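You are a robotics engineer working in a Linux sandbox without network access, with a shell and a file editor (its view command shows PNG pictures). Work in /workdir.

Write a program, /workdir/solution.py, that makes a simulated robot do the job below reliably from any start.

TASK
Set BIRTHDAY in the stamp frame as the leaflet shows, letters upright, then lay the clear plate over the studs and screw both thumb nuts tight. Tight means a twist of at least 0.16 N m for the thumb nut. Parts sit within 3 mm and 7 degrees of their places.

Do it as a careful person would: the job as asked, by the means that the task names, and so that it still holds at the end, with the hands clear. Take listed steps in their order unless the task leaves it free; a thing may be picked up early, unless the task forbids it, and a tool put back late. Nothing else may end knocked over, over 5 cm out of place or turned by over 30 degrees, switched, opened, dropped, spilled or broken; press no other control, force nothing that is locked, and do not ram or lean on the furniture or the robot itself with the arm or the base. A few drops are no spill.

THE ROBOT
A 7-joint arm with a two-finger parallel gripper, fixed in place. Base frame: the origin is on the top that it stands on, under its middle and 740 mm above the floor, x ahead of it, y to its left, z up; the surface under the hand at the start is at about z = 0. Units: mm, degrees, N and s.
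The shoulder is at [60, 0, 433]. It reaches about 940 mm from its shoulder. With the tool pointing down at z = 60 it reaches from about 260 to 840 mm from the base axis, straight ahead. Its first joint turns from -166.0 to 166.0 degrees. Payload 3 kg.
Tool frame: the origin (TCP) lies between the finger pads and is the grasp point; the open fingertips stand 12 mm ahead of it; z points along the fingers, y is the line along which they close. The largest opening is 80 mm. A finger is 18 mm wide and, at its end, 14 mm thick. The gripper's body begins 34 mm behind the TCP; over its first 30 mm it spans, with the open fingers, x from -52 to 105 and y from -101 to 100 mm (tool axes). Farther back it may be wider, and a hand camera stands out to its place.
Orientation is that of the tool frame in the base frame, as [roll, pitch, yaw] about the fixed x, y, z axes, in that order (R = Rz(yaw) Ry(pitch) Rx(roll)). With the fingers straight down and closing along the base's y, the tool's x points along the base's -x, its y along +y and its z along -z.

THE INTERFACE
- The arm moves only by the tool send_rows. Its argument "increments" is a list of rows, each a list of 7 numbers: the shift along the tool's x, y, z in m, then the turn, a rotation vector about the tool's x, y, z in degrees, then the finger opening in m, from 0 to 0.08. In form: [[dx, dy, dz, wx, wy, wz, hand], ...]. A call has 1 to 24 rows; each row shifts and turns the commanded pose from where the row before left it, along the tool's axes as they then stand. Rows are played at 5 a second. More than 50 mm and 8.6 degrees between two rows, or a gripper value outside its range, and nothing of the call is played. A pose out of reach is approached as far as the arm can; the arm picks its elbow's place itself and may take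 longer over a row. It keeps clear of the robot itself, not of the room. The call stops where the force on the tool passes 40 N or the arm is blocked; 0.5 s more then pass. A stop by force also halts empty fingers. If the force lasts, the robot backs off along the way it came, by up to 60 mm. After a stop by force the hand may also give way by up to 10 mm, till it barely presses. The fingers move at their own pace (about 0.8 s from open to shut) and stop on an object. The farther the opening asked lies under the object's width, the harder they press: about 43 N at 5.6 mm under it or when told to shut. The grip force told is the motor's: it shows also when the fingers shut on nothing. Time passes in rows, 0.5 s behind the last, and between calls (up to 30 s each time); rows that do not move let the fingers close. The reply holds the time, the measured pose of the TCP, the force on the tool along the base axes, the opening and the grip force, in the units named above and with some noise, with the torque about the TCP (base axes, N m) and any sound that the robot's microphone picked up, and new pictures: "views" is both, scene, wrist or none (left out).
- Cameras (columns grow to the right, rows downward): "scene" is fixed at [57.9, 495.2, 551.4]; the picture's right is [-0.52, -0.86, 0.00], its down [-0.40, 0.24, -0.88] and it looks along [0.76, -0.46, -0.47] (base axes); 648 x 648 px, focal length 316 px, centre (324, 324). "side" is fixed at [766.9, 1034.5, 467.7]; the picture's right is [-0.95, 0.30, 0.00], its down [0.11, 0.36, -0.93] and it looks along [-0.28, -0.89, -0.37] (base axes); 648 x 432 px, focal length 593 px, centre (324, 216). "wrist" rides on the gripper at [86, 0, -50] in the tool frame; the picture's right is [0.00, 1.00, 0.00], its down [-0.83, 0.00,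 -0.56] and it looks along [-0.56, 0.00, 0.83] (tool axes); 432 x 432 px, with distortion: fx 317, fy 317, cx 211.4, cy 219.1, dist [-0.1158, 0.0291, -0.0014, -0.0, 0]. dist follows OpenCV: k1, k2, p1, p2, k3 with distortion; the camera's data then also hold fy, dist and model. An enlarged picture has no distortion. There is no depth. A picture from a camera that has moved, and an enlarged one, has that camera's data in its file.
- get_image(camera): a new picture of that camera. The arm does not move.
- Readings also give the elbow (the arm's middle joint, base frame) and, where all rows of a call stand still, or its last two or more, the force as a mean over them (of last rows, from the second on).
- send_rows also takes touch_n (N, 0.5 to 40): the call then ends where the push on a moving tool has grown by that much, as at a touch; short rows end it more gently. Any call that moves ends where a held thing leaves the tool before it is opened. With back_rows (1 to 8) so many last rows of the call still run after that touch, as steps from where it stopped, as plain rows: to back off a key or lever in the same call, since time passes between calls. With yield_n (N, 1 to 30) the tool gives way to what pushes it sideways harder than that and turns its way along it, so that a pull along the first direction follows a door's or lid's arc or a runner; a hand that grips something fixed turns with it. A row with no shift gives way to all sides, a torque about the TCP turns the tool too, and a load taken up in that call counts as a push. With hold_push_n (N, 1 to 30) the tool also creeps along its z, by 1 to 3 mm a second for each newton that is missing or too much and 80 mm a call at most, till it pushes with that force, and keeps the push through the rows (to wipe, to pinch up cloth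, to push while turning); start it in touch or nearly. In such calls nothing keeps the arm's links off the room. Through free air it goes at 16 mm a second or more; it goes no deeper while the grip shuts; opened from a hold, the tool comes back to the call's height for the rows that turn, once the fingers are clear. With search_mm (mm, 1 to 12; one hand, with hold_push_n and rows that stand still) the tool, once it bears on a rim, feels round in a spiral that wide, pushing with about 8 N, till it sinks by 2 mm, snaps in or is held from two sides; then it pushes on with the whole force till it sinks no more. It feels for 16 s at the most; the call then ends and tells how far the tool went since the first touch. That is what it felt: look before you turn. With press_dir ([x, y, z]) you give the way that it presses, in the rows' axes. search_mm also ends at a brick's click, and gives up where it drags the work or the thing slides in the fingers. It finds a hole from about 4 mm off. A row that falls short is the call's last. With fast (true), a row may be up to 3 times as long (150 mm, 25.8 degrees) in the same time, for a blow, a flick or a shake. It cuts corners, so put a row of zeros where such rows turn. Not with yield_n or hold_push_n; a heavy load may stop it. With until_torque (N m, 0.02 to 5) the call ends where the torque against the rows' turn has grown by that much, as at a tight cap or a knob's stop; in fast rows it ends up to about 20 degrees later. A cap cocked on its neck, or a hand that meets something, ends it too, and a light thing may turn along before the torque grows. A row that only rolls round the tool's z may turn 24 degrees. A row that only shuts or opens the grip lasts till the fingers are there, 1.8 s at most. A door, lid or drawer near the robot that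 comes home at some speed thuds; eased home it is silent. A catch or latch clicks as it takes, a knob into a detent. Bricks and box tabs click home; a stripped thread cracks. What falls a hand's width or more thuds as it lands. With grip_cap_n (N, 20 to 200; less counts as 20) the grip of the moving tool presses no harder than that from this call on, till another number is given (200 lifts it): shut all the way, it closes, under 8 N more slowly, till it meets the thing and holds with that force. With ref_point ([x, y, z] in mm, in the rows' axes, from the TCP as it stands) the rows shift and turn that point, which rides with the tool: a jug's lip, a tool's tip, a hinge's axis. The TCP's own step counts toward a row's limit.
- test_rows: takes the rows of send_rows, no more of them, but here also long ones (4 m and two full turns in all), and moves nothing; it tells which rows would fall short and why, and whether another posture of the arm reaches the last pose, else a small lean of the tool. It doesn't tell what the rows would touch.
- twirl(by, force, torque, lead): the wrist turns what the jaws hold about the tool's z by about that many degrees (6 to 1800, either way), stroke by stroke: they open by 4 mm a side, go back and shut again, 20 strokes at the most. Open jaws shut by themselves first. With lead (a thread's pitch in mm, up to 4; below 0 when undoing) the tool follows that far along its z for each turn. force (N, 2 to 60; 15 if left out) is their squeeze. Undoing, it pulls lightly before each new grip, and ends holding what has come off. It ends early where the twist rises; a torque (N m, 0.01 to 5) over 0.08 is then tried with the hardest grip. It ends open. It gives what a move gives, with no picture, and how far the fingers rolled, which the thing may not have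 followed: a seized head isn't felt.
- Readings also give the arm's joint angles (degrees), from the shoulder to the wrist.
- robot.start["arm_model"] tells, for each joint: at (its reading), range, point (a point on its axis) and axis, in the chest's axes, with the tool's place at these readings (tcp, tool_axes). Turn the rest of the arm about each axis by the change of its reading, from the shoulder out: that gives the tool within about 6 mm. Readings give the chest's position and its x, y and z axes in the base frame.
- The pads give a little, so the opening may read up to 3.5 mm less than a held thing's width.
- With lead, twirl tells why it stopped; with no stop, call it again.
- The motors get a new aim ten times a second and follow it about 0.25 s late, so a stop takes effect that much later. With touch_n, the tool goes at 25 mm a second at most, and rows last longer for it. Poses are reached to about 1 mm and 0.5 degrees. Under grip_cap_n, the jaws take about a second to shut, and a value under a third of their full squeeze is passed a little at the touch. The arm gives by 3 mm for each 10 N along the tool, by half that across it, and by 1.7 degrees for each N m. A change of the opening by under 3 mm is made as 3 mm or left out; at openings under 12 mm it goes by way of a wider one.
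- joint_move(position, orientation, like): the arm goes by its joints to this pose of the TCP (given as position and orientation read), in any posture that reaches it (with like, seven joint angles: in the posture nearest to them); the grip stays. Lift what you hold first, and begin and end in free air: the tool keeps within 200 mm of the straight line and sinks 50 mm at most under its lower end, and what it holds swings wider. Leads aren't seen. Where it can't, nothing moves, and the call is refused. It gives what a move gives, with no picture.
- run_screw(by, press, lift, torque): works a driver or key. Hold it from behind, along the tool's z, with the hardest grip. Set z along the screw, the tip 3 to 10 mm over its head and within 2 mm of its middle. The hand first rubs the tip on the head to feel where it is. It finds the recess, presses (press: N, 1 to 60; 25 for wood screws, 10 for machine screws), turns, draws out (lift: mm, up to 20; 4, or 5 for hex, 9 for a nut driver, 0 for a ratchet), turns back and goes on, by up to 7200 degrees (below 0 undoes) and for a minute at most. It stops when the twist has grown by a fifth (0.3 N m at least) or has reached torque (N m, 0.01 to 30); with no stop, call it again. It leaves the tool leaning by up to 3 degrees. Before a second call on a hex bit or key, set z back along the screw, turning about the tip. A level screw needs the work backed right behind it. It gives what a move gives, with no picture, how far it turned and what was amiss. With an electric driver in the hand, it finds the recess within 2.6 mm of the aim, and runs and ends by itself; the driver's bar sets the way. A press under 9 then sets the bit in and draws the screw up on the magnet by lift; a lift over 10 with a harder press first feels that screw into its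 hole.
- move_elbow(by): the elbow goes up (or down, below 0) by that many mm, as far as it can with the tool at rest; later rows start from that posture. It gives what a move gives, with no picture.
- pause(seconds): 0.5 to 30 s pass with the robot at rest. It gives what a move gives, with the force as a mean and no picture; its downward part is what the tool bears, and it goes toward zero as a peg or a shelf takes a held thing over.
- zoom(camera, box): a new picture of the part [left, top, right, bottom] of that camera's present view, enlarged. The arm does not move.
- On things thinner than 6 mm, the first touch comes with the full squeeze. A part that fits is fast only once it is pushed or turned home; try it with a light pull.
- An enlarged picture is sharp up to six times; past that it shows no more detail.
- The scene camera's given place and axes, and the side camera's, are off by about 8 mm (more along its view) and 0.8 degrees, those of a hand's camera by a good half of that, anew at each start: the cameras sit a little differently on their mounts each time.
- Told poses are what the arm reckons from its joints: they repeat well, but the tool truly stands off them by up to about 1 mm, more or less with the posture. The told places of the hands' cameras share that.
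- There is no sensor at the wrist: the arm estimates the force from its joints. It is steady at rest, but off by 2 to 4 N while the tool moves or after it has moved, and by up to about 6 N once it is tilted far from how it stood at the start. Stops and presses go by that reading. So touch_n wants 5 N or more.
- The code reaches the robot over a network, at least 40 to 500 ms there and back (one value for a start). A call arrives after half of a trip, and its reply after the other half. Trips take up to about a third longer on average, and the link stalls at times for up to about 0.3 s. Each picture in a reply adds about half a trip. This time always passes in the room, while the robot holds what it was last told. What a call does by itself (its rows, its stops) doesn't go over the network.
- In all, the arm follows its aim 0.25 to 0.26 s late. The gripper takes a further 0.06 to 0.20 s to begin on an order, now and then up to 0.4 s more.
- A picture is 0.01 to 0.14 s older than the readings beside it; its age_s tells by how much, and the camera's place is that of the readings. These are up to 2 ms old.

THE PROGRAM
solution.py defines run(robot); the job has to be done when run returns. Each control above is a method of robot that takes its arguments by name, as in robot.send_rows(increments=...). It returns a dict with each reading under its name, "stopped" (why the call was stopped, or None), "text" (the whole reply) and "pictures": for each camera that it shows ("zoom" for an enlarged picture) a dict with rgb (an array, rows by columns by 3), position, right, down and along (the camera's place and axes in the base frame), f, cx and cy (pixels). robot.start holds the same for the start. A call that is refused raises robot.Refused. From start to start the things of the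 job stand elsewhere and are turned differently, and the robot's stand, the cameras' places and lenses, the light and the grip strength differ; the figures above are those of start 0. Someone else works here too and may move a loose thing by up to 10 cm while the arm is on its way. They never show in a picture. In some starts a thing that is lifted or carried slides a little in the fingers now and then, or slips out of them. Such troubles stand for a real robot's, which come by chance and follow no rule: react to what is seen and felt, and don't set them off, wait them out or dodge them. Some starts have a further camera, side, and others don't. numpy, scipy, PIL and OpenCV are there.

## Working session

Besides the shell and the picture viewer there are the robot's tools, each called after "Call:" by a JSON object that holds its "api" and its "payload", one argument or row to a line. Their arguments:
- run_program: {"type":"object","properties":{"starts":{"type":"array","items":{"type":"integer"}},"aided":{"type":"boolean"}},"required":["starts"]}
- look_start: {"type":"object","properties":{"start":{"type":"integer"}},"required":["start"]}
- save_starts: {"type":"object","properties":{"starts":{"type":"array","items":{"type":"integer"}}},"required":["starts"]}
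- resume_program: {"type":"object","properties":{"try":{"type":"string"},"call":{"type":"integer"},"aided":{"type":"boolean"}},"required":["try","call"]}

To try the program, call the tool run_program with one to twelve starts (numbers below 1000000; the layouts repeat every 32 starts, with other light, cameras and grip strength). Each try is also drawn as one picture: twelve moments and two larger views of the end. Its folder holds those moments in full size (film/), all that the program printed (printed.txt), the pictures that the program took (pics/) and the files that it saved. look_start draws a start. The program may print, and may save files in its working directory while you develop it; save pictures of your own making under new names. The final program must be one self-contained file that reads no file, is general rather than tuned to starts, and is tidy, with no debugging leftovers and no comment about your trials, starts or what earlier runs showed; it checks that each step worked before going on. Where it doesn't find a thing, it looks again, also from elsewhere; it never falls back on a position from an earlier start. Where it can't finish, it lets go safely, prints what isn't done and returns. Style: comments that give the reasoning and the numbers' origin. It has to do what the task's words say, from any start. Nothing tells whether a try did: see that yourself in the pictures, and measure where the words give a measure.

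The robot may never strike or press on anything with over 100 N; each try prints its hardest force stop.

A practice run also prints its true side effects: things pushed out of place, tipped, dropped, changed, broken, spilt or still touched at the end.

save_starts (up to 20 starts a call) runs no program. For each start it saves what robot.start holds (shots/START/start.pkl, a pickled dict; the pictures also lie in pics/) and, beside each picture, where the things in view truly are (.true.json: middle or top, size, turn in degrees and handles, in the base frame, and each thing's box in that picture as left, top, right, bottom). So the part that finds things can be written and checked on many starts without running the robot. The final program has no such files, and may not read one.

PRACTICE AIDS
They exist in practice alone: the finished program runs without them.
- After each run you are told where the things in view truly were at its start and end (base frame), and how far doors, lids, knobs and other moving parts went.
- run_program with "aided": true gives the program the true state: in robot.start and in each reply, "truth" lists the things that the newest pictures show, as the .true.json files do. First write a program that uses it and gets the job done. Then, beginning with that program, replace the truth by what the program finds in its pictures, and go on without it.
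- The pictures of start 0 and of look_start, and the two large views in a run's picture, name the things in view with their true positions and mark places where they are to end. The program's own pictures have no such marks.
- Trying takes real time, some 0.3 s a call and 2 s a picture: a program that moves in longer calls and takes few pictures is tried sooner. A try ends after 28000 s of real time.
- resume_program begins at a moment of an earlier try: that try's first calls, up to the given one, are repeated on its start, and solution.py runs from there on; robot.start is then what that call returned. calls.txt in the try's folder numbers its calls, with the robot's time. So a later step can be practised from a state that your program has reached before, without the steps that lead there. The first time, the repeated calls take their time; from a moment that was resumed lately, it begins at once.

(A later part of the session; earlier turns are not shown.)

```bash
cd /workdir; cat src/c_frame.py src/d_parts.py
```

```text
# ---------------------------------------------------------------- seeing the frame
def socket(frame, k, lift=0.0):
    """The pose of a peg that is `lift` mm over its seat in socket k."""
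    return frame @ pose((SOCKET_X[k], 0, PEG_TOP + lift))


def rectangle_edges(x, width, depth, z=0.0, spacing=2.0, inset=1.8):
    """Points on a level rectangle's sides, with their tangents and outward normals."""
    rows = []
    for side in (-1, 1):
        for t in np.linspace(inset - width / 2, width / 2 - inset, int(width / spacing)):
            rows.append((x + t, side * depth / 2, z, 1, 0, 0, 0, side, 0))
        for t in np.linspace(inset - depth / 2, depth / 2 - inset, int(depth / spacing)):
            rows.append((x + side * width / 2, t, z, 0, 1, 0, side, 0, 0))
    return np.array(rows, float).reshape(-1, 3, 3)


def circle_edges(r, z=0.0, sign=1, x=0.0):
    return np.stack([RING * r + (x, 0, z), np.cross(UP, RING), sign * RING], 1)


RING = np.array([rot('z', a)[:, 0] for a in range(0, 360, 10)])
# The rims are rounded, so that a socket looks 0.1 mm smaller than it is.
SOCKET_EDGES = [rectangle_edges(x, SOCKET_SIZE[0] - 0.1, SOCKET_SIZE[1] - 0.1) for x in SOCKET_X]


def pattern_matches(image, shown, pattern, angles, count):
    """The best matches of a pattern, a function of x and y in cells that is NaN outside it, on a
    map. Returns (correlation, column, row, angle), best first."""
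    shown = shown.astype(np.float32)
    image = (image - np.median(image[shown > 0])) * shown
    paint, reach = pattern
    y, x = np.mgrid[-reach:reach + 1, -reach:reach + 1]
    best, best_angle = np.full(image.shape, -1.0), np.zeros(image.shape)

    def total(values, kernel):
        return cv2.filter2D(values, -1, kernel, borderType=cv2.BORDER_CONSTANT)

    for angle in angles:
        c, s = rot('z', angle)[:2, 0]
        kernel = paint(c * x + s * y, c * y - s * x)
        inside = np.isfinite(kernel).astype(np.float32)
        kernel = np.nan_to_num(kernel - np.nanmean(kernel)).astype(np.float32)
        n = inside.sum()
        spread = np.maximum(total(image ** 2, inside) - total(image, inside) ** 2 / n, 0.002 * n)
        score = total(image, kernel) / np.sqrt(spread * (kernel ** 2).sum()) * shown
        best_angle[score > best] = angle
        best = np.maximum(best, score)
    found = []
    for _ in range(count):
        row, column = np.unravel_index(best.argmax(), best.shape)
        found.append((best[row, column], column, row, best_angle[row, column]))
        cv2.circle(best, (int(column), int(row)), reach, -1, -1)
    return found


def socket_pattern(step):
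    """The row of dark sockets in its wooden bar, from above."""
    def paint(x, y):
        x, y = abs(x) * step, abs(y) * step
        hole = (y < 8.5) & (x < 66) & (abs(x % 17 - 8.5) < 6.5)
        return np.where((x < 78) & (y < 20), -1.0 * hole, np.nan)

    return paint, int(82 / step)


def frame_candidates(view):
    """Places in a wide picture that look like the row of sockets, with their scores."""
    step, half = 2.0, 1000
    image, shown = view.flatten(pose(UP * FRAME_TOP), (half, half), step, np.log(red_image(view) + 12))
    axis = np.arange(-half, half + 1, step)
    x, y = np.meshgrid(axis, axis)
    # Farther than 4 mm a pixel the sockets merge; beyond 1 m they would be out of reach.
    shown &= (np.hypot(x, y) < half) & (np.hypot(np.hypot(x - view.eye[0], y - view.eye[1]), view.eye[2]) < 4 * view.f)
    if shown.sum() < 2000:
        return []
    left, top, width, height = cv2.boundingRect(shown.astype(np.uint8))
    part = np.s_[top:top + height, left:left + width]
    return [(score, flat(axis[left + column], axis[top + row], FRAME_TOP, angle)) for score, column, row, angle
            in pattern_matches(image[part], shown[part], socket_pattern(step), range(0, 180, 4), 3) if score > 0.55]


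def match_sockets(view, guess, slack, turn):
    """Finds the row of sockets within `slack` mm and `turn` degrees of the guess, or None."""
    step = 1.0
    log = np.log(red_image(view) + 12)
    matches = []
    # A camera's told place may be 15 mm off along its view, which changes the row's seen length.
    for farther in (-14, -7, 0, 7, 14):
        level = shifted(guess, farther * unit(guess[:3, 3] - view.eye))
        image, shown = view.flatten(level, (84 + slack, 30 + slack), step, log)
        if shown.mean() < 0.2:
            return None
        score, column, row, angle = pattern_matches(
            image, shown, socket_pattern(step), np.arange(-turn, turn + 1, 1.5), 1)[0]
        matches.append((score, level @ flat((column - image.shape[1] // 2) * step, (row - len(image) // 2) * step, 0, angle)))
    score, T = max(matches, key=lambda match: match[0])
    # A plain dark stripe scores up to 0.65, too; only the sockets ripple with their pitch.
    strip = view.flatten(T, (68, 5), step, log)[0].mean(0)
    strip -= strip.mean()
    ripple = abs(strip @ np.exp(2j * np.pi * np.arange(len(strip)) * step / 17)) ** 2 * 2 / len(strip)
    return T if score > 0.65 and ripple > 0.3 * (strip @ strip) else None


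def numbers_in_front(views, T):
    """The frame's pose, turned so that the printed numbers lie at -y."""
    ink = 0.0
    for view in views:
        image, shown = view.flatten(T, (64, 19), 0.25, np.log(red_image(view) + 12))
        # The numbers stand 11 to 19 mm from the middle; bare wood is even at their size.
        detail = np.maximum(cv2.GaussianBlur(image, (0, 0), 8) - cv2.GaussianBlur(image, (0, 0), 1), 0)
        both = shown[:28] & shown[::-1][:28]
        ink += ((detail[:28] - detail[::-1][:28]) * both).sum()
    return T if ink > 0 else T @ flat(0, 0, 0, 180)


def fit_mount(views, T):
    """Fits the frame's pose and the camera's true mounting to views from several sides.

    Returns the two poses and the mean miss in mm."""
    edges = np.vstack(SOCKET_EDGES)
    images = [red_image(view) for view, _ in views]
    sightings = []
    # Each view first finds the edges by itself, starting from its own match.
    for (view, guess), image in zip(views, images):
        guess, _ = fit_edges(view, image, guess, edges, ALL, (2.0, 1.2, 0.6), True, 0.03)
        ok, found, normal, strength = edge_offsets(view, image, *placed_edges(guess, edges), 0.5, True)
        ok &= strength > 0.03
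        sightings.append((view, edges[ok, 0], found[ok], normal[ok], view.scale(T[:3, 3])))

    def unpack(x):
        return T @ flat(*x[:4]), pose(x[4:7], rotvec(x[7:]))

    def misses(x):
        frame, mount = unpack(x)
        parts = [((view.project(apply(frame, points), view.told @ mount) - found) * normal).sum(1) / scale
                 for view, points, found, normal, scale in sightings]
        # A pose is told to some 0.3 mm, which a view's points share: hence the heavy weight on
        # the frame's known height.
        return np.concatenate(parts + [np.full(60, frame[2, 3] - FRAME_TOP)])

    fit = least_squares(misses, np.zeros(10), loss='soft_l1', f_scale=0.3)
    return (*unpack(fit.x), np.median(abs(fit.fun)))


def refit_frame(view, T, filled, capped, free):
    """Fits the frame to its empty sockets, to the collars that no nut caps, and to those sides of
    its top that stand out against the holder. Returns its pose and the share of the edges met."""
    def shown(edges, covers):
        mask = np.max([view.hidden] + [view.outline(apply(T, body)) for body in covers], 0)
        pixels = view.project(apply(T, edges[:, 0]))
        at = np.clip(np.round(pixels), 0, view.size - 1).astype(int)
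        return edges[view.shows(pixels, 4) & (mask[at[:, 1], at[:, 0]] == 0)]

    sides = rectangle_edges(0, FRAME_SIZE[0] - 0.1, FRAME_SIZE[1] - 0.1, spacing=3.0)
    sides = sides[((apply(inv(T), view.eye) - sides[:, 0]) * sides[:, 2]).sum(1) < 0]
    sides[:, 2] *= -1
    nuts = [NUT * 1.1 + (x, 0, z) for x in capped for z in (NUT_TOP, STUD_TOP + 14)]
    studs = [corners((x - 3, -3, COLLAR_TOP), (x + 3, 3, STUD_TOP + 1)) for x in (-STUD_X, STUD_X)]
    collars = [corners((x - 9, -9, 0), (x + 9, 9, COLLAR_TOP + 1)) for x in (-STUD_X, STUD_X)]
    heads = [HEAD * 1.1 + (SOCKET_X[k], 0, 13) for k in filled]
    edges = np.vstack([shown(np.vstack([sides] + [SOCKET_EDGES[k] for k in range(8) if k not in filled]),
                             nuts + studs + collars + heads),
                       shown(np.vstack([circle_edges(8, COLLAR_TOP, x=x) for x in (-STUD_X, STUD_X)]), nuts + studs)])
    if len(edges) < 20:
        return T, 0.0
    # Sockets and holder are darker than the wood; what the collars mirror may be of any colour.
    if len(filled) < 8:
        return fit_edges(view, red_image(view), T, edges, free, (2.5, 1.2, 0.6), True, 0.01)
    return fit_edges(view, view.colours(), T, edges, free, (1.8, 1.0, 0.6), faint=0.006)


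# ---------------------------------------------------------------- seeing the loose parts
# The origin of a peg, a nut and the plate is the middle of its top face. A peg's y is its letter's up.
HEAD = corners((-8, -11, -12), (8, 11, 0))
STEM = corners((-6, -8, -30), (6, 8, -12))
RUBBER = corners((-4.5, -6.5, -33), (4.5, 6.5, -30))
PEG = np.vstack([HEAD, STEM, RUBBER])
NUT = np.vstack([RING * r - UP * depth for r, depth in ((12, 0), (12, 10), (7, 14))])
PLATE = corners((-100, -15, -6), (100, 15, 0))
PLATE_HOLE, NUT_BORE, NUT_RIM = 4.0, 3.2, 12.0

# Hue from, hue to and least saturation, with the table balanced to TABLE_COLOUR. The wood of the
# table, rack and board has hues of 27 to 37 degrees at saturations under 0.58.
TABLE_COLOUR = np.array([1.15, 1.0, 0.79])
PAINT = {'B': (351, 369, 0.27), 'I': (10, 23, 0.53), 'R': (37, 65, 0.56), 'T': (85, 140, 0.27),
         'H': (150, 200, 0.25), 'D': (208, 252, 0.2), 'A': (255, 313, 0.17), 'Y': (316, 350, 0.22),
         'nut': (31, 60, 0.62)}
DARK_INK = 'IRY'
# Middle lines of the letters' strokes as x, y pairs, traced from the pegs.
POST = (-3.42, -5, -3.42, 8)
STROKES = {
    'B': (POST, (-3.4, 6.2, 1.2, 6.2, 2.6, 5.7, 3.15, 4.4, 2.6, 2.8, 1, 1.95, -3.4, 1.95),
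          (1, 1.95, 3, 1.2, 3.75, -0.45, 3.1, -2.1, 1.3, -2.7, -3.4, -2.7)),
    'I': ((0, -5, 0, 8),),
    'R': (POST, (-3.4, 6.2, 1.2, 6.2, 2.8, 5.5, 3.4, 3.8, 2.8, 2.1, 1.2, 1.35, -3.4, 1.35), (1.1, 1.2, 4.5, -4.4)),
    'T': ((0, -5, 0, 6), (-3.6, 6.2, 3.6, 6.2)),
    'H': (POST, (3.42, -5, 3.42, 8), (-3.4, 1.9, 3.4, 1.9)),
    'D': (POST, (-3.4, 6.2, 0, 6.2, 2.3, 5.3, 3.5, 3.5, 3.8, 1.75, 3.5, 0, 2.3, -1.8, 0, -2.7, -3.4, -2.7)),
    'A': ((-4.5, -4.7, 0, 7.6, 4.5, -4.7), (-2.5, 0, 2.5, 0)),
    'Y': ((0, -5, 0, 1.4), (-4.3, 8, 0, 1.4, 4.3, 8))}


def ink_depth(letter, x, y):
    """How many mm a point of a peg's top lies inside the ink; below 0 outside it."""
    # Upright strokes are 2.2 mm thick and level ones 1.75.
    p = np.stack([x, y * 1.26], -1)[..., None, :]
    lines = [np.reshape(stroke, (-1, 2)) * (1, 1.26) for stroke in STROKES[letter]]
    a, b = np.vstack([s[:-1] for s in lines]), np.vstack([s[1:] for s in lines])
    t = np.clip(((p - a) * (b - a)).sum(-1) / ((b - a) ** 2).sum(-1), 0, 1)
    depth = np.minimum(1.1 - norm(p - a - t[..., None] * (b - a), axis=-1).min(-1), 5.3 - abs(y - 1.75))
    return np.maximum(depth, np.minimum(4.85 - abs(x), 0.8 - abs(y + 7.35)))    # the underline


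@functools.cache
def ink_edges(letter):
    y, x = np.mgrid[-10:10:0.05, -7:7:0.05]
    outlines, _ = cv2.findContours((ink_depth(letter, x, y) > 0).astype(np.uint8), cv2.RETR_LIST, cv2.CHAIN_APPROX_NONE)
    p = np.vstack([outline[::10, 0] for outline in outlines]) * 0.05 - (7, 10)
    inward = np.stack([ink_depth(letter, *(p + d).T) - ink_depth(letter, *(p - d).T) for d in 0.15 * np.eye(2)], 1)
    straight = norm(inward, axis=1) > 0.27
    outward = np.pad(-unit(inward), ((0, 0), (0, 1)))
    points = np.pad(p, ((0, 0), (0, 1))) + outward * ink_depth(letter, *p.T)[:, None]
    return np.stack([points, np.cross(UP, outward), outward], 1)[straight]


def paint_image(view, letter):
    """Brighter on a peg's paint than on its ink."""
    colours = view.colours()
    return colours.max(2) if letter in DARK_INK else 300 - colours.min(2)


def paint_mask(view, kind):
    hue, saturation, value = cv2.split(cv2.cvtColor(view.colours(), cv2.COLOR_RGB2HSV))
    low, high, least = PAINT[kind]
    return ((wrap(hue, low) < high) & (saturation > least) & (value > 30) & (view.hidden == 0)).astype(np.uint8)


def paint_spots(view, kind, height=20.0):
    """Where patches of that paint lie which are about the size of a peg's head or a nut."""
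    size = max(1, int(3 * view.scale(view.on_level(view.centre, height))))
    mask = cv2.morphologyEx(paint_mask(view, kind), cv2.MORPH_CLOSE, np.ones((size + 1, size + 1), np.uint8))
    mask = cv2.morphologyEx(mask, cv2.MORPH_OPEN, np.ones((size | 1, size | 1), np.uint8))
    count, labels, stats, middles = cv2.connectedComponentsWithStats(mask)
    spots = []
    for k in range(1, count):
        point = view.on_level(middles[k], height)
        if 60 < stats[k, cv2.CC_STAT_AREA] / view.scale(point) ** 2 < 1600:
            spots.append((point, (labels == k).astype(np.uint8)))
    return spots


def read_letter(view, letter, near, slack, tinted=False):
    """The pose of an upright peg with that letter within `slack` mm of `near`, or None. Its paint
    has to match, too, unless it may be tinted by the plate."""
    step = 0.5
    image = paint_image(view, letter)
    level = pose(near)
    face, shown = view.flatten(level, (slack + 13, slack + 13), step, image / 100)
    painted = view.flatten(level, (slack + 13, slack + 13), step, paint_mask(view, letter).astype(np.float32))[0]
    if not shown.any():
        return None
    y, x = np.mgrid[-10:10.1:0.25, -7:7.1:0.25]
    glyph = np.clip(-2 * ink_depth(letter, x, y), -1, 1)

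    def paint(u, v):
        return map_coordinates(glyph, [(v * step + 10) * 4, (u * step + 7) * 4], order=1, cval=np.nan)

    for score, column, row, angle in pattern_matches(face, shown, (paint, int(12.5 / step)), range(0, 360, 8), 2):
        # Glare can bleach the top, but then some side of the head still shows its paint.
        bare = painted[max(row - 30, 0):row + 30, max(column - 30, 0):column + 30].mean() < 0.03
        if score < 0.6 or bare and not tinted:
            continue
        T = level @ flat((column - len(face) // 2) * step, (row - len(face) // 2) * step, 0, angle)
        T, met = fit_edges(view, image, T, ink_edges(letter), UPRIGHT, (1.0, 0.7, 0.5), True, 0.004)
        if met > 0.8:
            return T
    return None


WAYS = np.array([rot('z', a)[:2, 0] for a in np.arange(0, 360, 7.5)])


def extents(pixels):
    """How far a shape reaches in each of 48 ways. That describes its convex outline."""
    return (pixels @ WAYS.T).max(-2)


def fit_outline(view, mask, body, T, free):
    """Fits a convex body's outline to the mask's. Returns its pose and the mean miss in mm."""
    seen = extents(cv2.convexHull(cv2.findNonZero(mask))[:, 0].astype(float)) + 0.4
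    scale = view.scale(T[:3, 3])
    middle = pose(apply(T, body.mean(0)))

    def place(values):
        x = np.zeros(6)
        x[free] = values
        return moved(middle, x) @ inv(middle) @ T

    fit = least_squares(lambda v: np.r_[(extents(view.project(apply(place(v), body))) - seen) / scale, 0.003 * v],
                        np.zeros(len(free)), loss='soft_l1', f_scale=0.4, max_nfev=15)
    return place(fit.x), abs(fit.fun[:len(WAYS)]).mean()


def resting(view, mask, body, whole, axes, floor):
    """The pose with these axes in which `whole` rests on the floor and `body` is behind the mask."""
    middle = axes @ body.mean(0)
    height = floor - (whole @ axes[2]).min() + middle[2]
    pixel = extents(cv2.convexHull(cv2.findNonZero(mask))[:, 0].astype(float)) @ WAYS / (len(WAYS) / 2)
    return pose(view.on_level(pixel, height) - middle, axes)


def peg_edges(view, T, creases=True):
    """The edges of a peg's head and stem that the camera sees. They are rounded, so that those
    between two seen faces, the creases, are less exact than its outline."""
    eye = apply(inv(T), view.eye)
    boxes = [(body.min(0) + 0.05, body.max(0) - 0.05) for body in (HEAD, STEM)]
    rows = []
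    for (low, high), other in zip(boxes, boxes[::-1]):
        for along, (i, j) in enumerate(((1, 2), (2, 0), (0, 1))):
            for a, b in itertools.product((-1, 1), repeat=2):
                points = np.tile(low, (8, 1))
                points[:, along] = np.linspace(low[along] + 1.2, high[along] - 1.2, 8)
                points[:, i], points[:, j] = (high if a > 0 else low)[i], (high if b > 0 else low)[j]
                faces = int(a * (eye - points[0])[i] > 0) + int(b * (eye - points[0])[j] > 0)
                if faces == 0 or faces == 2 and not creases:
                    continue
                ray = eye - points + 1e-6
                ends = np.sort([(other[0] - 0.3 - points) / ray, (other[1] + 0.3 - points) / ray], 0)
                covered = np.maximum(ends[0].max(1), 0) < ends[1].min(1)
                rows += [(p, np.eye(3)[along], np.cross(np.eye(3)[along], eye - p) / 100) for p in points[~covered]]
    return np.array(rows)


def lying_peg(view, mask, floor):
    """The pose of a peg that isn't upright, and the share of its edges that were met.

    The head's outline gives some likely poses; the stem's edges tell them apart."""
    seen = extents(cv2.convexHull(cv2.findNonZero(mask))[:, 0].astype(float))
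    image = view.colours()
    found = []
    # A peg lies on its head's edge and its stem's end, 84 or 81 degrees over, or on its head.
    for axes in (rot('y', 84), rot('x', 81), rot('x', 180)):
        poses = [resting(view, mask, HEAD, PEG, rot('z', yaw) @ axes, floor) for yaw in range(0, 360, 10)]
        miss = np.array([np.std(extents(view.project(apply(T, HEAD))) - seen) for T in poses])
        for k in np.flatnonzero((miss <= np.roll(miss, 1)) & (miss <= np.roll(miss, -1))):
            T, _ = fit_outline(view, mask, HEAD * 0.97 - UP * 0.2, poses[k], LEVEL)
            level = pose(T[:3, 3])
            edges = np.stack(placed_edges(inv(level) @ T, peg_edges(view, T)), 1)
            fitted, met = fit_edges(view, image, level, edges, LEVEL, (2.5, 1.5, 0.8), faint=0.008)
            T = fitted @ inv(level) @ T
            # The paint has to lie on the head.
            head = view.outline(apply(T, HEAD))
            found.append((met * min(1, 1.05 * (mask & head).sum() / mask.sum()), T))
    met, T = max(found, key=lambda f: f[0])
    # It may also lie with one end on something.
    propped, better = fit_edges(view, image, T, peg_edges(view, T), ALL, (2.0, 1.2, 0.8), faint=0.008)
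    return (propped, better) if better > met + 0.08 and apply(propped, PEG)[:, 2].min() > floor - 3 else (T, met)


def nut_edges(view, T):
    """The rims and sides of the nut's head, boss and bore that the camera sees."""
    eye = apply(inv(T), view.eye)
    near = RING @ eye > 12
    if eye[2] < -5:
        return np.vstack([circle_edges(NUT_RIM, -10), circle_edges(NUT_BORE, -14, -1), circle_edges(7, -14),
                          circle_edges(NUT_RIM)[near]])
    aside = unit(np.cross(UP, eye))
    boss = np.vstack([circle_edges(7, -14)[near], [(7 * side * aside - z * UP, UP, side * aside)
                                                   for side in (-1, 1) for z in np.arange(10.5, 13.6, 0.5)]])
    # The head hides the points whose rays pass its lower face.
    passing = boss[:, 0] + (eye - boss[:, 0]) * (-10 - boss[:, 0, 2:]) / (eye[2] - boss[:, 0, 2:])
    # Seen from less than 12 degrees above, the bore is too thin a slit.
    bore = circle_edges(NUT_BORE, 0, -1)[:len(RING) * (unit(eye)[2] > 0.2)]
    return np.vstack([circle_edges(NUT_RIM), bore, circle_edges(NUT_RIM, -10)[near], boss[norm(passing[:, :2], axis=1) > 12.5]])


def fit_nut(view, T, free, reaches=(2.0, 1.2, 0.7)):
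    return fit_edges(view, view.colours(), T, nut_edges(view, T), free, reaches, faint=0.008)


def upright_nut(view, near, slack):
    """The pose of an upright nut within `slack` mm of `near`, or None. It is found by its dark
    bore, since glare can bleach the brass."""
    step = 0.5
    level = pose(near)
    image, shown = view.flatten(level, (slack + 12, slack + 12), step, np.log(red_image(view) + 12))
    if not shown.any():
        return None

    def paint(x, y):
        r = np.hypot(x, y) * step
        return np.where(r < 10, -1.0 * (r < NUT_BORE), np.nan)

    for score, column, row, _ in pattern_matches(image, shown, (paint, int(11 / step)), [0], 3):
        if score > 0.5:
            T = level @ pose(((column - len(image) // 2) * step, (row - len(image) // 2) * step, 0))
            T, met = fit_nut(view, T, [0, 1, 2])
            if met > 0.8:
                return T
    return None


def leaning_nut(view, mask, floor):
    """The pose of a nut that leans, lies on its rim or on its head, and the share of its edges met."""
    found = []
    for axes in [rot('x', 180)] + [rot('z', yaw) @ rot('y', tilt) for yaw in range(0, 360, 60) for tilt in (35, 70)]:
        level = axes[2, 2] < -0.9
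        T, _ = fit_outline(view, mask, NUT, resting(view, mask, NUT, NUT, axes, floor), [0, 1] if level else [0, 1, 3, 4])
        T, met = fit_nut(view, T, [0, 1, 2] if level else [0, 1, 2, 3, 4])
        found.append((met, T))
    met, T = max(found, key=lambda f: f[0])
    return T, met


def plate_image(view):
    """Brighter off the plate than on it, whether in light or shade: the plate takes out red."""
    colours = view.colours()
    return 100 * np.log(colours[..., 0] / colours[..., 1]) + 100


def plate_edges(view, T):
    """The plate is clear, so each of its sides ends at the upper or the lower edge, whichever
    the camera sees farther out."""
    edges = np.vstack([rectangle_edges(0, 200, 30, spacing=2.5)]
                      + [circle_edges(PLATE_HOLE, 0, -1, x)[::2] for x in (-STUD_X, STUD_X)])
    facing = ((apply(inv(T), view.eye) - edges[:, 0]) * edges[:, 2]).sum(1) > 0
    edges[facing, 0, 2] = -6
    return edges


def fit_plate(view, T, free, reaches):
    image = plate_image(view)
    for reach in reaches:
        T, met = fit_edges(view, image, T, plate_edges(view, T), free, (reach,), True, 0.003)
    return T, met


def box_pattern(step, width, depth, rim):
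    def paint(x, y):
        out = np.maximum(abs(x) * step - width / 2, abs(y) * step - depth / 2)
        return np.where(out < rim, 1.0 * (out < 0), np.nan)

    return paint, int(np.hypot(width / 2 + rim, depth / 2 + rim) / step) + 1


def find_plate(view, near, slack, angles=range(0, 180, 3)):
    """The pose of the plate, lying level within `slack` mm of the pose `near`, or None."""
    step = 2.0
    level = shifted(near, -3 * UP)
    image, shown = view.flatten(level, (slack + 115, slack + 115), step, -plate_image(view) / 100)
    if not shown.any():
        return None
    score, column, row, angle = pattern_matches(image, shown, box_pattern(step, 200, 30, 10), angles, 1)[0]
    if score < 0.55:
        return None
    T = near @ flat((column - len(image) // 2) * step, (row - len(image) // 2) * step, 0, angle)
    T, met = fit_plate(view, T, UPRIGHT, (4.0, 2.0, 1.0))
    return T if met > 0.5 else None
```

```bash
cd /workdir; cat src/e_room.py src/f_kinds.py src/g_start.py
```

```text
# ---------------------------------------------------------------- what the hand must keep clear of
RACK_SIZE, BOARD_SIZE = (210.0, 112.0, 18.0), (360.0, 75.0, 9.0)
LEAFLET_WIDTH, LEAFLET_DEPTH, LEAFLET_HEIGHT = 420.0, 193.0, 265.0


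def box(T, low, high):
    """A box as its middle's pose and its half sizes."""
    low, high = np.array(low, float), np.array(high, float)
    return T @ pose((low + high) / 2), (high - low) / 2


def block(T, width, depth, height):
    return box(T, (-width / 2, -depth / 2, 0), (width / 2, depth / 2, height))


def outside(points, half):
    """Distance from a box, for points in its axes; below 0 inside it."""
    d = abs(points) - half
    return norm(np.maximum(d, 0), axis=-1) + np.minimum(d.max(-1), 0)


def edge_points(T, half):
    rows = []
    for along in range(3):
        t = np.linspace(-1, 1, int(half[along] / 2) + 2)
        for a, b in itertools.product((-1, 1), repeat=2):
            rows.append(np.roll(np.stack(np.broadcast_arrays(t, a, b), 1), along, 1) * half)
    return apply(T, np.vstack(rows))


@functools.cache
def hand_boxes(gap):
    """Low and high corners of the hand's parts in the tool's axes, the fingertips first."""
    y = gap / 2
    fingers = [((-9, y, -6), (9, y + 14, 12)), ((-10, y + 4, -14), (10, y + 20, -6)), ((-11, y + 6, -36), (11, y + 26, -14))]
    boxes = [b for low, high in fingers for b in ((low, high), ((low[0], -high[1], low[2]), (high[0], -low[1], high[2])))]
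    boxes += [((-30, -101, -105), (30, 101, -35)), ((-52, -26, -100), (-29, 26, -42)),
              ((68, -16, -85), (105, 16, -42)), ((30, -20, -110), (80, 20, -62))]
    return np.array(boxes, float)


class Room:
    """Named groups of boxes."""

    def __init__(self):
        self.things = {}
        self.put('table', [block(pose(-50 * UP), 4000, 4000, 50)], edges=False)
        # The robot's stand; a mast rises from one of its rear corners.
        self.put('stand', [box(np.eye(4), (-200, -122, 0), (145, 225, 100)), block(pose((-155, 180, 100)), 70, 70, 700)])

    def put(self, name, boxes, edges=True):
        points = np.vstack([edge_points(*b) for b in boxes]) if edges and boxes else np.zeros((0, 3))
        self.things[name] = (boxes, points)
        self.cache = {}

    def shrunk(self, by):
        """The room with the sides of all things drawn in by that many mm."""
        room = Room()
        for name, (boxes, points) in self.things.items():
            room.put(name, [(T, np.maximum(half - (by, by, 0), 1)) for T, half in boxes], len(points) > 0)
        return room

    def without(self, names):
        names = frozenset(names)
        if names not in self.cache:
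            things = [thing for name, thing in self.things.items() if name not in names]
            boxes = [b for thing in things for b in thing[0]]
            self.cache[names] = (np.array([inv(T) for T, _ in boxes]), np.array([half for _, half in boxes]),
                                 np.vstack([thing[1] for thing in things]))
        return self.cache[names]

    def distance(self, points, but=()):
        """Each point's distance from the nearest thing."""
        into, halves, _ = self.without(but)
        return outside(np.atleast_2d(points) @ into[:, :3, :3].transpose(0, 2, 1) + into[:, None, :3, 3], halves[:, None]).min(0)

    def away(self, point, *names):
        """The point's distance from the nearest of these things."""
        return min((outside(apply(inv(T), point), half) for name in names for T, half in self.things.get(name, ([],))[0]),
                   default=np.inf)

    def clearance(self, T, gap, but=(), load=None):
        """The least distance from the hand, the wrist and the points of a load to any thing."""
        boxes = hand_boxes(round(gap))
        own = np.vstack([corners(*b) for b in boxes] + ([] if load is None else [load]))
        wrist = wrist_of(T)
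        # The wrist and the forearm, which runs from it to above the shoulder, count as balls.
        balls = np.vstack([apply(T, [(0, 0, -140), (0, 0, -200), (0, 0, -250)]), wrist,
                           wrist + 110 * unit(SHOULDER + 250 * UP - wrist)])
        least = (self.distance(np.vstack([apply(T, own), balls]), but)
                 - np.r_[np.zeros(len(own)), 58, 58, 58, 70, 62]).min()
        points = (self.without(but)[2] - T[:3, 3]) @ T[:3, :3]
        points = points[(abs(points + (-25, 0, 50)) < (110, 130, 95)).all(1)]
        if len(points):
            least = min(least, outside(points[:, None] - boxes.mean(1), (boxes[:, 1] - boxes[:, 0]) / 2).min())
        return least

    def route(self, A, B, gap, load=None):
        """Poses from A to B: up, across at the least height that clears everything, and down."""
        routes = []
        # A low way keeps a fall short. Loose parts may be where they weren't seen, but stand no
        # more than 40 mm high.
        own = np.vstack([corners(*b) for b in hand_boxes(round(gap))] + ([] if load is None else [load]))
        lowest = 48 - min((own @ T[2, :3]).min() for T in (A, B))
        for height in (lowest, lowest + 25, lowest + 55, 180, 250, 330, 400):
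            a, b = (reachable(at_height(T, max(T[2, 3], height))) for T in (A, B))
            across = sweep(a, b)
            poses = [T for P, Q in zip([a] + across, across) for T in line(P, Q, 25, 10)]
            clear = min(self.clearance(T, gap, load=load) for T in poses)
            up, down = (line(P, Q, 30) if norm(P - Q) > 1 else [] for P, Q in ((A, a), (b, B)))
            routes.append((clear, up + across + down))
            if clear > min(12, self.clearance(a, gap, load=load) - 1, self.clearance(b, gap, load=load) - 1):
                return routes[-1][1]
        clear, poses = max(routes, key=lambda r: r[0])
        if clear < 0:
            raise Trouble('there is no clear way for the hand')
        return poses

    def floors(self, point, slack):
        """The heights that a thing near this point may rest at."""
        heights = [0.0]
        for name in ('board', 'rack', 'frame'):
            for T, half in self.things.get(name, ([], None))[0][:1]:
                away = outside(apply(inv(T), point)[:2], half[:2])
                if away < slack:
                    heights = ([] if away < -slack else heights) + [T[2, 3] + half[2]]
        return heights


class Plan:
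    """The survey's pictures laid over one another, as seen from above, in the frame's axes."""
    STEP, HALF = 2.0, (460, 380)

    def __init__(self, views, frame):
        self.views = views
        self.origin = frame @ pose((-110, 0, -frame[2, 3]))

    def layers(self, z, feature):
        layers = [view.flatten(shifted(self.origin, z * UP), self.HALF, self.STEP, feature(view.colours()))
                  for view in self.views]
        return np.ma.array([image for image, _ in layers], mask=[~shown for _, shown in layers])

    def place(self, column, row, angle=0.0):
        return self.origin @ flat(column * self.STEP - self.HALF[0], row * self.STEP - self.HALF[1], 0, angle)

    def points(self, columns, rows):
        return apply(self.origin, np.column_stack([columns * self.STEP - self.HALF[0], rows * self.STEP - self.HALF[1], 0 * rows]))

    def find(self, z, feature, pattern):
        image = np.ma.median(self.layers(z, feature), 0)
        score, *place = pattern_matches(image.filled(0).astype(np.float32) * 4, ~np.ma.getmaskarray(image),
                                        pattern, np.arange(-9, 9.1, 1), 1)[0]
        dbg('   plan', round(score, 2))
        return self.place(*place) if score > 0.4 else None

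    def wooden(self, size):
        """The rack or the board: their wood is redder than the table's. Only the rim counts, since
        things lie on them."""
        def paint(x, y):
            out = np.maximum(abs(x) * self.STEP - size[0] / 2, abs(y) * self.STEP - size[1] / 2)
            return np.where(abs(out) < 12, 1.0 * (out < 0), np.nan)

        return self.find(size[2], lambda c: np.clip(np.log(c[..., 0] / c[..., 1]), 0.14, 0.34),
                         (paint, int((np.hypot(*size[:2]) / 2 + 17) / self.STEP)))

    def leaflet(self):
        """The middle of the leaflet's foot: its paper is bluer than the table."""
        def paint(x, y):
            x, y = abs(x) * self.STEP - LEAFLET_WIDTH / 2, y * self.STEP
            return np.where((x < 30) & (y > -12) & (y < 24), 1.0 * ((x < 0) & (y > 0)), np.nan)

        return self.find(0, lambda c: np.clip(np.log(c[..., 2] / c[..., 1]), -0.24, -0.08),
                         (paint, int((LEAFLET_WIDTH / 2 + 32) / self.STEP)))

    def bare(self):
        """Where at least one picture shows bare table, and where any shows anything."""
        def like_table(colours):
            hue, saturation, _ = cv2.split(cv2.cvtColor(colours, cv2.COLOR_RGB2HSV))
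            return ((hue > 26) & (hue < 65) & (saturation > 0.15) & (saturation < 0.44)).astype(np.float32)

        layers = self.layers(0, like_table)
        return layers.max(0).filled(0) > 0.5, layers.count(0) > 0


# ---------------------------------------------------------------- the parts and their grasps
Grasp = collections.namedtuple('Grasp', 'cost tool width')  # `tool` is in the part's axes


def grasp(cost, width, centre, yaw, pitch, depth, aside=0.0):
    """The grasp that has the point `centre` between the pads, `depth` mm ahead of the TCP."""
    axes = hand(yaw, pitch)
    return Grasp(cost, pose(np.array(centre) - axes @ (aside, 0, depth), axes), width)


def on_floor(view, T, height, slack):
    """A picture tells a thing's direction better than its distance. So a thing that is seen at
    about this height is slid along its ray onto it; otherwise the answer is None."""
    if T is None or abs(T[2, 3] - height) > slack:
        return None
    return pose(view.on_level(view.project(T[:3, 3]), height), T[:3, :3])


def best_slide(view, axes, marks):
    """Tries all slides of up to 8 mm and pivots of up to 24 degrees in the plane y = 0 of `axes`,
    and returns the one, as for moved(), that puts the marks' edges on steps in their pictures.
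    The camera itself may be up to 1.5 mm off sideways."""
    asides = np.arange(-1.5, 1.6, 0.5)
    slides = np.array(list(itertools.product(np.arange(-8, 8.1, 0.25), np.arange(-6, 6.1, 1.5), range(-24, 25, 2))))
    x, z, c, s = slides[:, :1], slides[:, 1:2], np.cos(np.radians(slides[:, 2:])), np.sin(np.radians(slides[:, 2:]))
    scale = view.scale(axes[:3, 3])
    # Of two like fits, the one nearer to no slide wins.
    score = -0.02 * np.sqrt(norm(slides / (2, 3, 6), axis=1)) - 0.02 * abs(asides[:, None])
    sideways = view.project(apply(axes, (0, 1, 0))) - view.project(axes[:3, 3])
    for image, edges, signed in marks:
        points, tangents, outward = placed_edges(axes, edges)
        at = view.project(points)
        shown = view.shows(at)
        normal = unit(view.project(points + 0.1 * tangents) - at)[:, ::-1] * (1, -1)
        normal *= np.sign(((view.project(points + 0.1 * outward) - at) * normal).sum(1))[:, None]
        p = edges[shown, 0]
        slid = np.stack(np.broadcast_arrays(c * p[:, 0] + s * p[:, 2] + x, p[:, 1], c * p[:, 2] - s * p[:, 0] + z), -1)
        projected = view.project(apply(axes, slid))
        log = cv2.GaussianBlur(np.log(image + 12), (0, 0), 0.2 * scale).reshape(*image.shape[:2], -1)
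        gradients = np.gradient(log, axis=(1, 0))
        for row, y in zip(score, asides):
            pixels = np.clip(np.round(projected + y * sideways), 0, view.size - 1).astype(int)
            slope = sum(gradients[k][pixels[..., 1], pixels[..., 0]] * normal[shown, k, None] for k in (0, 1))
            # A step of 15 % in a colour counts nearly in full, and a stronger one no more.
            row += np.tanh((slope[..., 0] if signed else norm(slope, axis=2)) * scale / 0.25).mean(1)
    y, best = np.unravel_index(score.argmax(), score.shape)
    x, z, pivot = slides[best]
    return np.array([x, asides[y], z, 0, pivot, 0])


class Part:
    """A loose thing. T is its pose as last seen, or None; `held` its pose in the tool's axes."""
    turns = (0,)                # the turns about its axis that leave it the same
    lying = ()                  # the ways it can lie, as its axes
    perches = ()                # the heights that it may come to rest at when it falls on the frame
    squeeze = 25.0
    hover = 55.0                # from this high over its grasp the camera has all of it in view
    steady = 4.0                # a pivot in the fingers under this many degrees is not told from none

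    def __init__(self, name, paint=None):
        self.name, self.paint = name, paint
        self.T = self.held = self.last = None
        self.riders = {}        # the parts that are mounted on it, and their poses in its axes
        self.failed = []        # the tool poses at which a grasp of it failed

    @property
    def points(self):
        return np.vstack(self.bodies)

    @property
    def middle(self):
        return self.points.mean(0)

    def boxes(self, T):
        return [box(T, body.min(0), body.max(0)) for body in self.bodies] \
            + [b for part, own in self.riders.items() for b in part.boxes(T @ own)]

    def outline(self, T):
        return np.vstack([edge_points(*b) for b in self.boxes(T)])

    def standing(self, axes, at):
        """The pose with these axes in which it rests on the table round that point."""
        return pose((*(at - axes @ self.middle)[:2], -(self.points @ axes[2]).min()), axes)

    def spot(self, view, point):
        """The patch of its paint that is nearest to the point, or None."""
        spots = [(norm(view.project(p) - view.project(point)) / view.scale(point), mask)
                 for p, mask in paint_spots(view, self.paint, point[2])]
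        away, mask = min(spots, key=lambda s: s[0], default=(99, None))
        return mask if away < 28 else None

    def fit_held(self, view, tool, held):
        """Its pose in the fingers, and the share of its edges met. The pads leave it free to
        slide and to pivot between them."""
        T = tool @ held
        middle = apply(T, self.bodies[0].mean(0))
        ray = unit(middle - view.eye)
        across = unit(np.cross(tool[:3, 1], ray))
        # In these axes z is the ray, along which the picture tells least.
        axes = pose(middle, np.column_stack([across, np.cross(ray, across), ray]))
        own = inv(axes) @ T
        slide = best_slide(view, axes, [(image, np.stack(placed_edges(own, edges), 1), signed)
                                        for image, edges, signed in self.marks(view, T)])
        axes = moved(axes, slide)
        edges = np.stack(placed_edges(own, self.edges(view, axes @ own)), 1)
        axes, _ = fit_edges(view, view.colours(), axes, edges, [0, 1], (0.8,), faint=0.004)
        axes, met = fit_edges(view, view.colours(), axes, edges, [0, 1, 2, 4], (0.5, 0.4), faint=0.004)
        return inv(tool) @ axes @ own, met

    def marks(self, view, T):
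        """What it is known by: pictures, each with edges and whether their sign counts."""
        return [(view.colours(), self.edges(view, T), False)]


class Peg(Part):
    bodies = (HEAD, STEM, RUBBER)
    lying = (rot('y', 84), rot('y', -84), rot('x', 81), rot('x', -81))
    perches = (8, 15, 22)       # in a socket, seated or stuck
    reach = 36.0                # how much is enlarged round it
    # The fingers are 18 mm wide and the sockets 17 apart, so a grasp off the head's middle clears
    # the neighbour. Only a peg that has fallen over is taken by its stem.
    grasps = [grasp(cost + extra, width, (0, 0, -6), yaw, pitch, depth, aside)
              for yaw, width, cost in ((0, 22, 0), (180, 22, 0), (90, 16, 0.3), (270, 16, 0.3))
              for pitch in range(-110, 111, 10)
              for depth, aside, extra in ((8, 0, 0), (8, 2.5, 0.1), (8, -2.5, 0.1), (11, 0, 0.7),
                                          (11, 3, 0.9), (11, -3, 0.9), (14, 0, 2.0))] \
        + [grasp(1.0 + extra, width, (0, 0, -24), yaw, pitch, depth)
           for yaw, width in ((0, 16), (180, 16), (90, 12), (270, 12))
           for pitch in range(80, 281, 10) for depth, extra in ((8, 0), (11, 0.7), (14, 2.0))]

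    def __init__(self, letter):
        super().__init__('peg ' + letter, letter)

    def upright(self, view, point, floor):
        near = view.on_level(view.project(point), floor + PEG_HEIGHT)
        return on_floor(view, read_letter(view, self.paint, near, 16), floor + PEG_HEIGHT, 5)

    def fallen(self, view, mask, floor):
        T, met = lying_peg(view, mask, floor)
        return T, met - 0.45

    def edges(self, view, T):
        return np.vstack([peg_edges(view, T, creases=False)] + [edges for _, edges, _ in self.marks(view, T)[1:]])

    def marks(self, view, T):
        ink = [(paint_image(view, self.paint), ink_edges(self.paint)[::2], True)]
        return [(view.colours(), peg_edges(view, T), False)] + (ink if apply(inv(T), view.eye)[2] > 20 else [])


class Nut(Part):
    bodies = (corners((-11, -11, -10), (11, 11, 0)), corners((-6, -6, -14), (6, 6, -10)))
    turns = range(0, 360, 15)
    lying = (rot('y', 90), rot('x', 90))
    perches = (47, 53)          # on the plate, or on a stud's tip
    reach = 30.0
    grasps = [grasp(extra, 23, (0, 0, -5), 0, pitch, depth) for pitch in range(-180, 180, 5)
              for depth, extra in ((6, 0), (9, 0.5), (12, 1.5))]

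    @property
    def points(self):
        return NUT

    def boxes(self, T):
        return [box(T @ flat(0, 0, 0, yaw), (-11.3, -5, -12), (11.3, 5, 0)) for yaw in range(0, 180, 45)]

    def upright(self, view, point, floor):
        near = view.on_level(view.project(point), floor + 14)
        return on_floor(view, upright_nut(view, near, 14), floor + 14, 4.5)

    def fallen(self, view, mask, floor):
        T, met = leaning_nut(view, mask, floor)
        # Its x is turned to point up the slope, so that one of its grasps closes level.
        return T @ flat(0, 0, 0, np.degrees(np.arctan2(T[2, 1], T[2, 0]))), 2 * (met - 0.8)

    def edges(self, view, T):
        return nut_edges(view, T)


class Plate(Part):
    bodies = (PLATE,)
    turns = (0, 180)
    perches = (41, 48, 55)      # over both studs, over one, or on their tips
    reach = 120.0
    squeeze = 30.0
    hover = 130.0
    steady = 1.5
    # Gripped 35 mm off its middle, one of its holes lies in the camera's view.
    grasps = [grasp(abs(x + 35) / 40 + extra, 30, (x, 0, -3), 0, pitch, depth) for x in range(-75, 76, 10)
              for pitch in range(-25, 41, 5) for depth, extra in ((6, 0), (8, 0.3), (10, 0.8))]

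    def fit_held(self, view, tool, held):
        T, met = fit_plate(view, tool @ held, ALL, (3.0, 1.5, 0.8))
        return inv(tool) @ T, met


class Frame(Part):
    bodies = (corners((-105, -22, -16.5), (105, 22, 0)),
              *(corners((x - r, -r, 0), (x + r, r, top)) for x in (-STUD_X, STUD_X)
                for r, top in ((7.5, COLLAR_TOP), (3, STUD_TOP))))
    middle = np.zeros(3)
    squeeze = 40.0
    hover = 110.0

    @property
    def clamped(self):
        return any(isinstance(part, Plate) for part in self.riders)

    @property
    def points(self):
        """It stands on its pegs' tips once the plate keeps them from being pushed up."""
        return np.vstack([*self.bodies] + [RUBBER + PEG_TOP * UP] * self.clamped)

    @property
    def grasps(self):
        """By its sides near the middle, where it hangs level. Only 6.5 mm of them stand out of the
        holder. Grasps are left out in which the hand would meet what is on the frame."""
        room = Room()
        room.put(self.name, self.boxes(np.eye(4)))
        grasps = [grasp(abs(x) / 25 + extra, 44, (x, 0, 9 * np.sin(np.radians(pitch)) - depth), yaw, pitch, 12)
                  for x in range(-30, 31, 10) for yaw in (0, 180) for pitch in range(0, 21, 5)
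                  for depth, extra in ((11, 0), (5.3, 0.3))]
        return [grip for grip in grasps if room.clearance(grip.tool, 56, ('table', 'stand')) > 3]


# ---------------------------------------------------------------- getting to know the place
HIGH = 380.0    # the fingers then pass over all that stands on the table; the leaflet is 265 high


def frame_sightings(arm):
    """Likely places of the frame, each with the camera and picture that show it."""
    found = [(score, name, view, T) for name, picture in arm.robot.start['pictures'].items()
             for view in [View(picture)] for score, T in frame_candidates(view)]
    for _, name, view, T in sorted(found, key=lambda f: -f[0])[:5]:
        yield name, view, T
    # The hand starts near the job. It looks all round from there, then from nearer the base.
    start = within(arm.T[:3, 3], 380, 520)
    for spot in (start, within(start, 380, 380)):
        spot[2] = HIGH
        arm.straight(at_height(arm.aim, HIGH), 40)
        for roll in (0, 55, 105, -55, -110, -160):
            arm.swing(pose(spot, hand(azimuth(spot) - roll)))
            view = arm.picture()
            for _, T in frame_candidates(view)[:2]:
                yield 'wrist', view, T
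            # The arm may have been in the fixed camera's way.
            if roll in (105, -160):
                view = View(arm.robot.get_image(camera='scene')['pictures']['scene'])
                for _, T in frame_candidates(view)[:2]:
                    yield 'scene', view, T


def find_frame(arm):
    """The frame's rough pose, seen from close by."""
    for name, view, guess in frame_sightings(arm):
        box = view.box_round(apply(guess, [(-110, 0, 0), (110, 0, 0)]), 35)
        if box is None or name == 'wrist' and norm(view.told[:3, 3] - (arm.T @ arm.camera)[:3, 3]) > 5:
            continue
        T = match_sockets(View(arm.robot.zoom(camera=name, box=box)['pictures']['zoom']), guess, 40, 6)
        dbg('sighting', name, guess[:3, 3], T if T is None else T[:3, 3])
        if T is None:
            continue
        arm.straight(at_height(arm.aim, HIGH), 40)
        over = vantage(T[:3, 3], 0, 300, 22)
        arm.swing(reachable(at_height(over, HIGH)), 0)
        arm.swing(over)
        view = arm.zoom(apply(T, [(-110, 0, 0), (110, 0, 0)]), 50)
        T = view and match_sockets(view, T, 60, 9)
        if T is not None:
            return at_height(T, FRAME_TOP)
    raise Trouble('the stamp frame is not to be seen')


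def calibrate(arm, frame):
    """Measures the hand camera's mounting on the frame's sockets, and returns the frame's pose.

    The told mounting is off by some 5 mm and half a degree; a peg has 0.5 mm of play."""
    views = []
    for roll, distance, slant in ((0, 240, 35), (85, 200, 25), (0, 140, 30), (-90, 150, 30),
                                  (-170, 200, 20), (-90, 260, 35)):
        arm.swing(vantage(frame[:3, 3], roll, distance, slant), 2)
        view = arm.zoom(apply(frame, [(-70, 0, 0), (70, 0, 0)]), 22)
        match = view and match_sockets(view, frame, 14, 3)
        if match is not None:
            views.append((view, match))
    if len(views) < 4:
        raise Trouble('the sockets showed in only %d of 6 views' % len(views))
    frame, arm.mount, miss = fit_mount(views, frame)
    dbg('FRAME', frame[:3, 3], yaw_of(frame), 'mount', arm.mount[:3, 3], turn_between(np.eye(4), arm.mount), 'miss', miss, len(views))
    for view, _ in views:
        view.T = view.told @ arm.mount
    return numbers_in_front([view for view, _ in views], frame)
```

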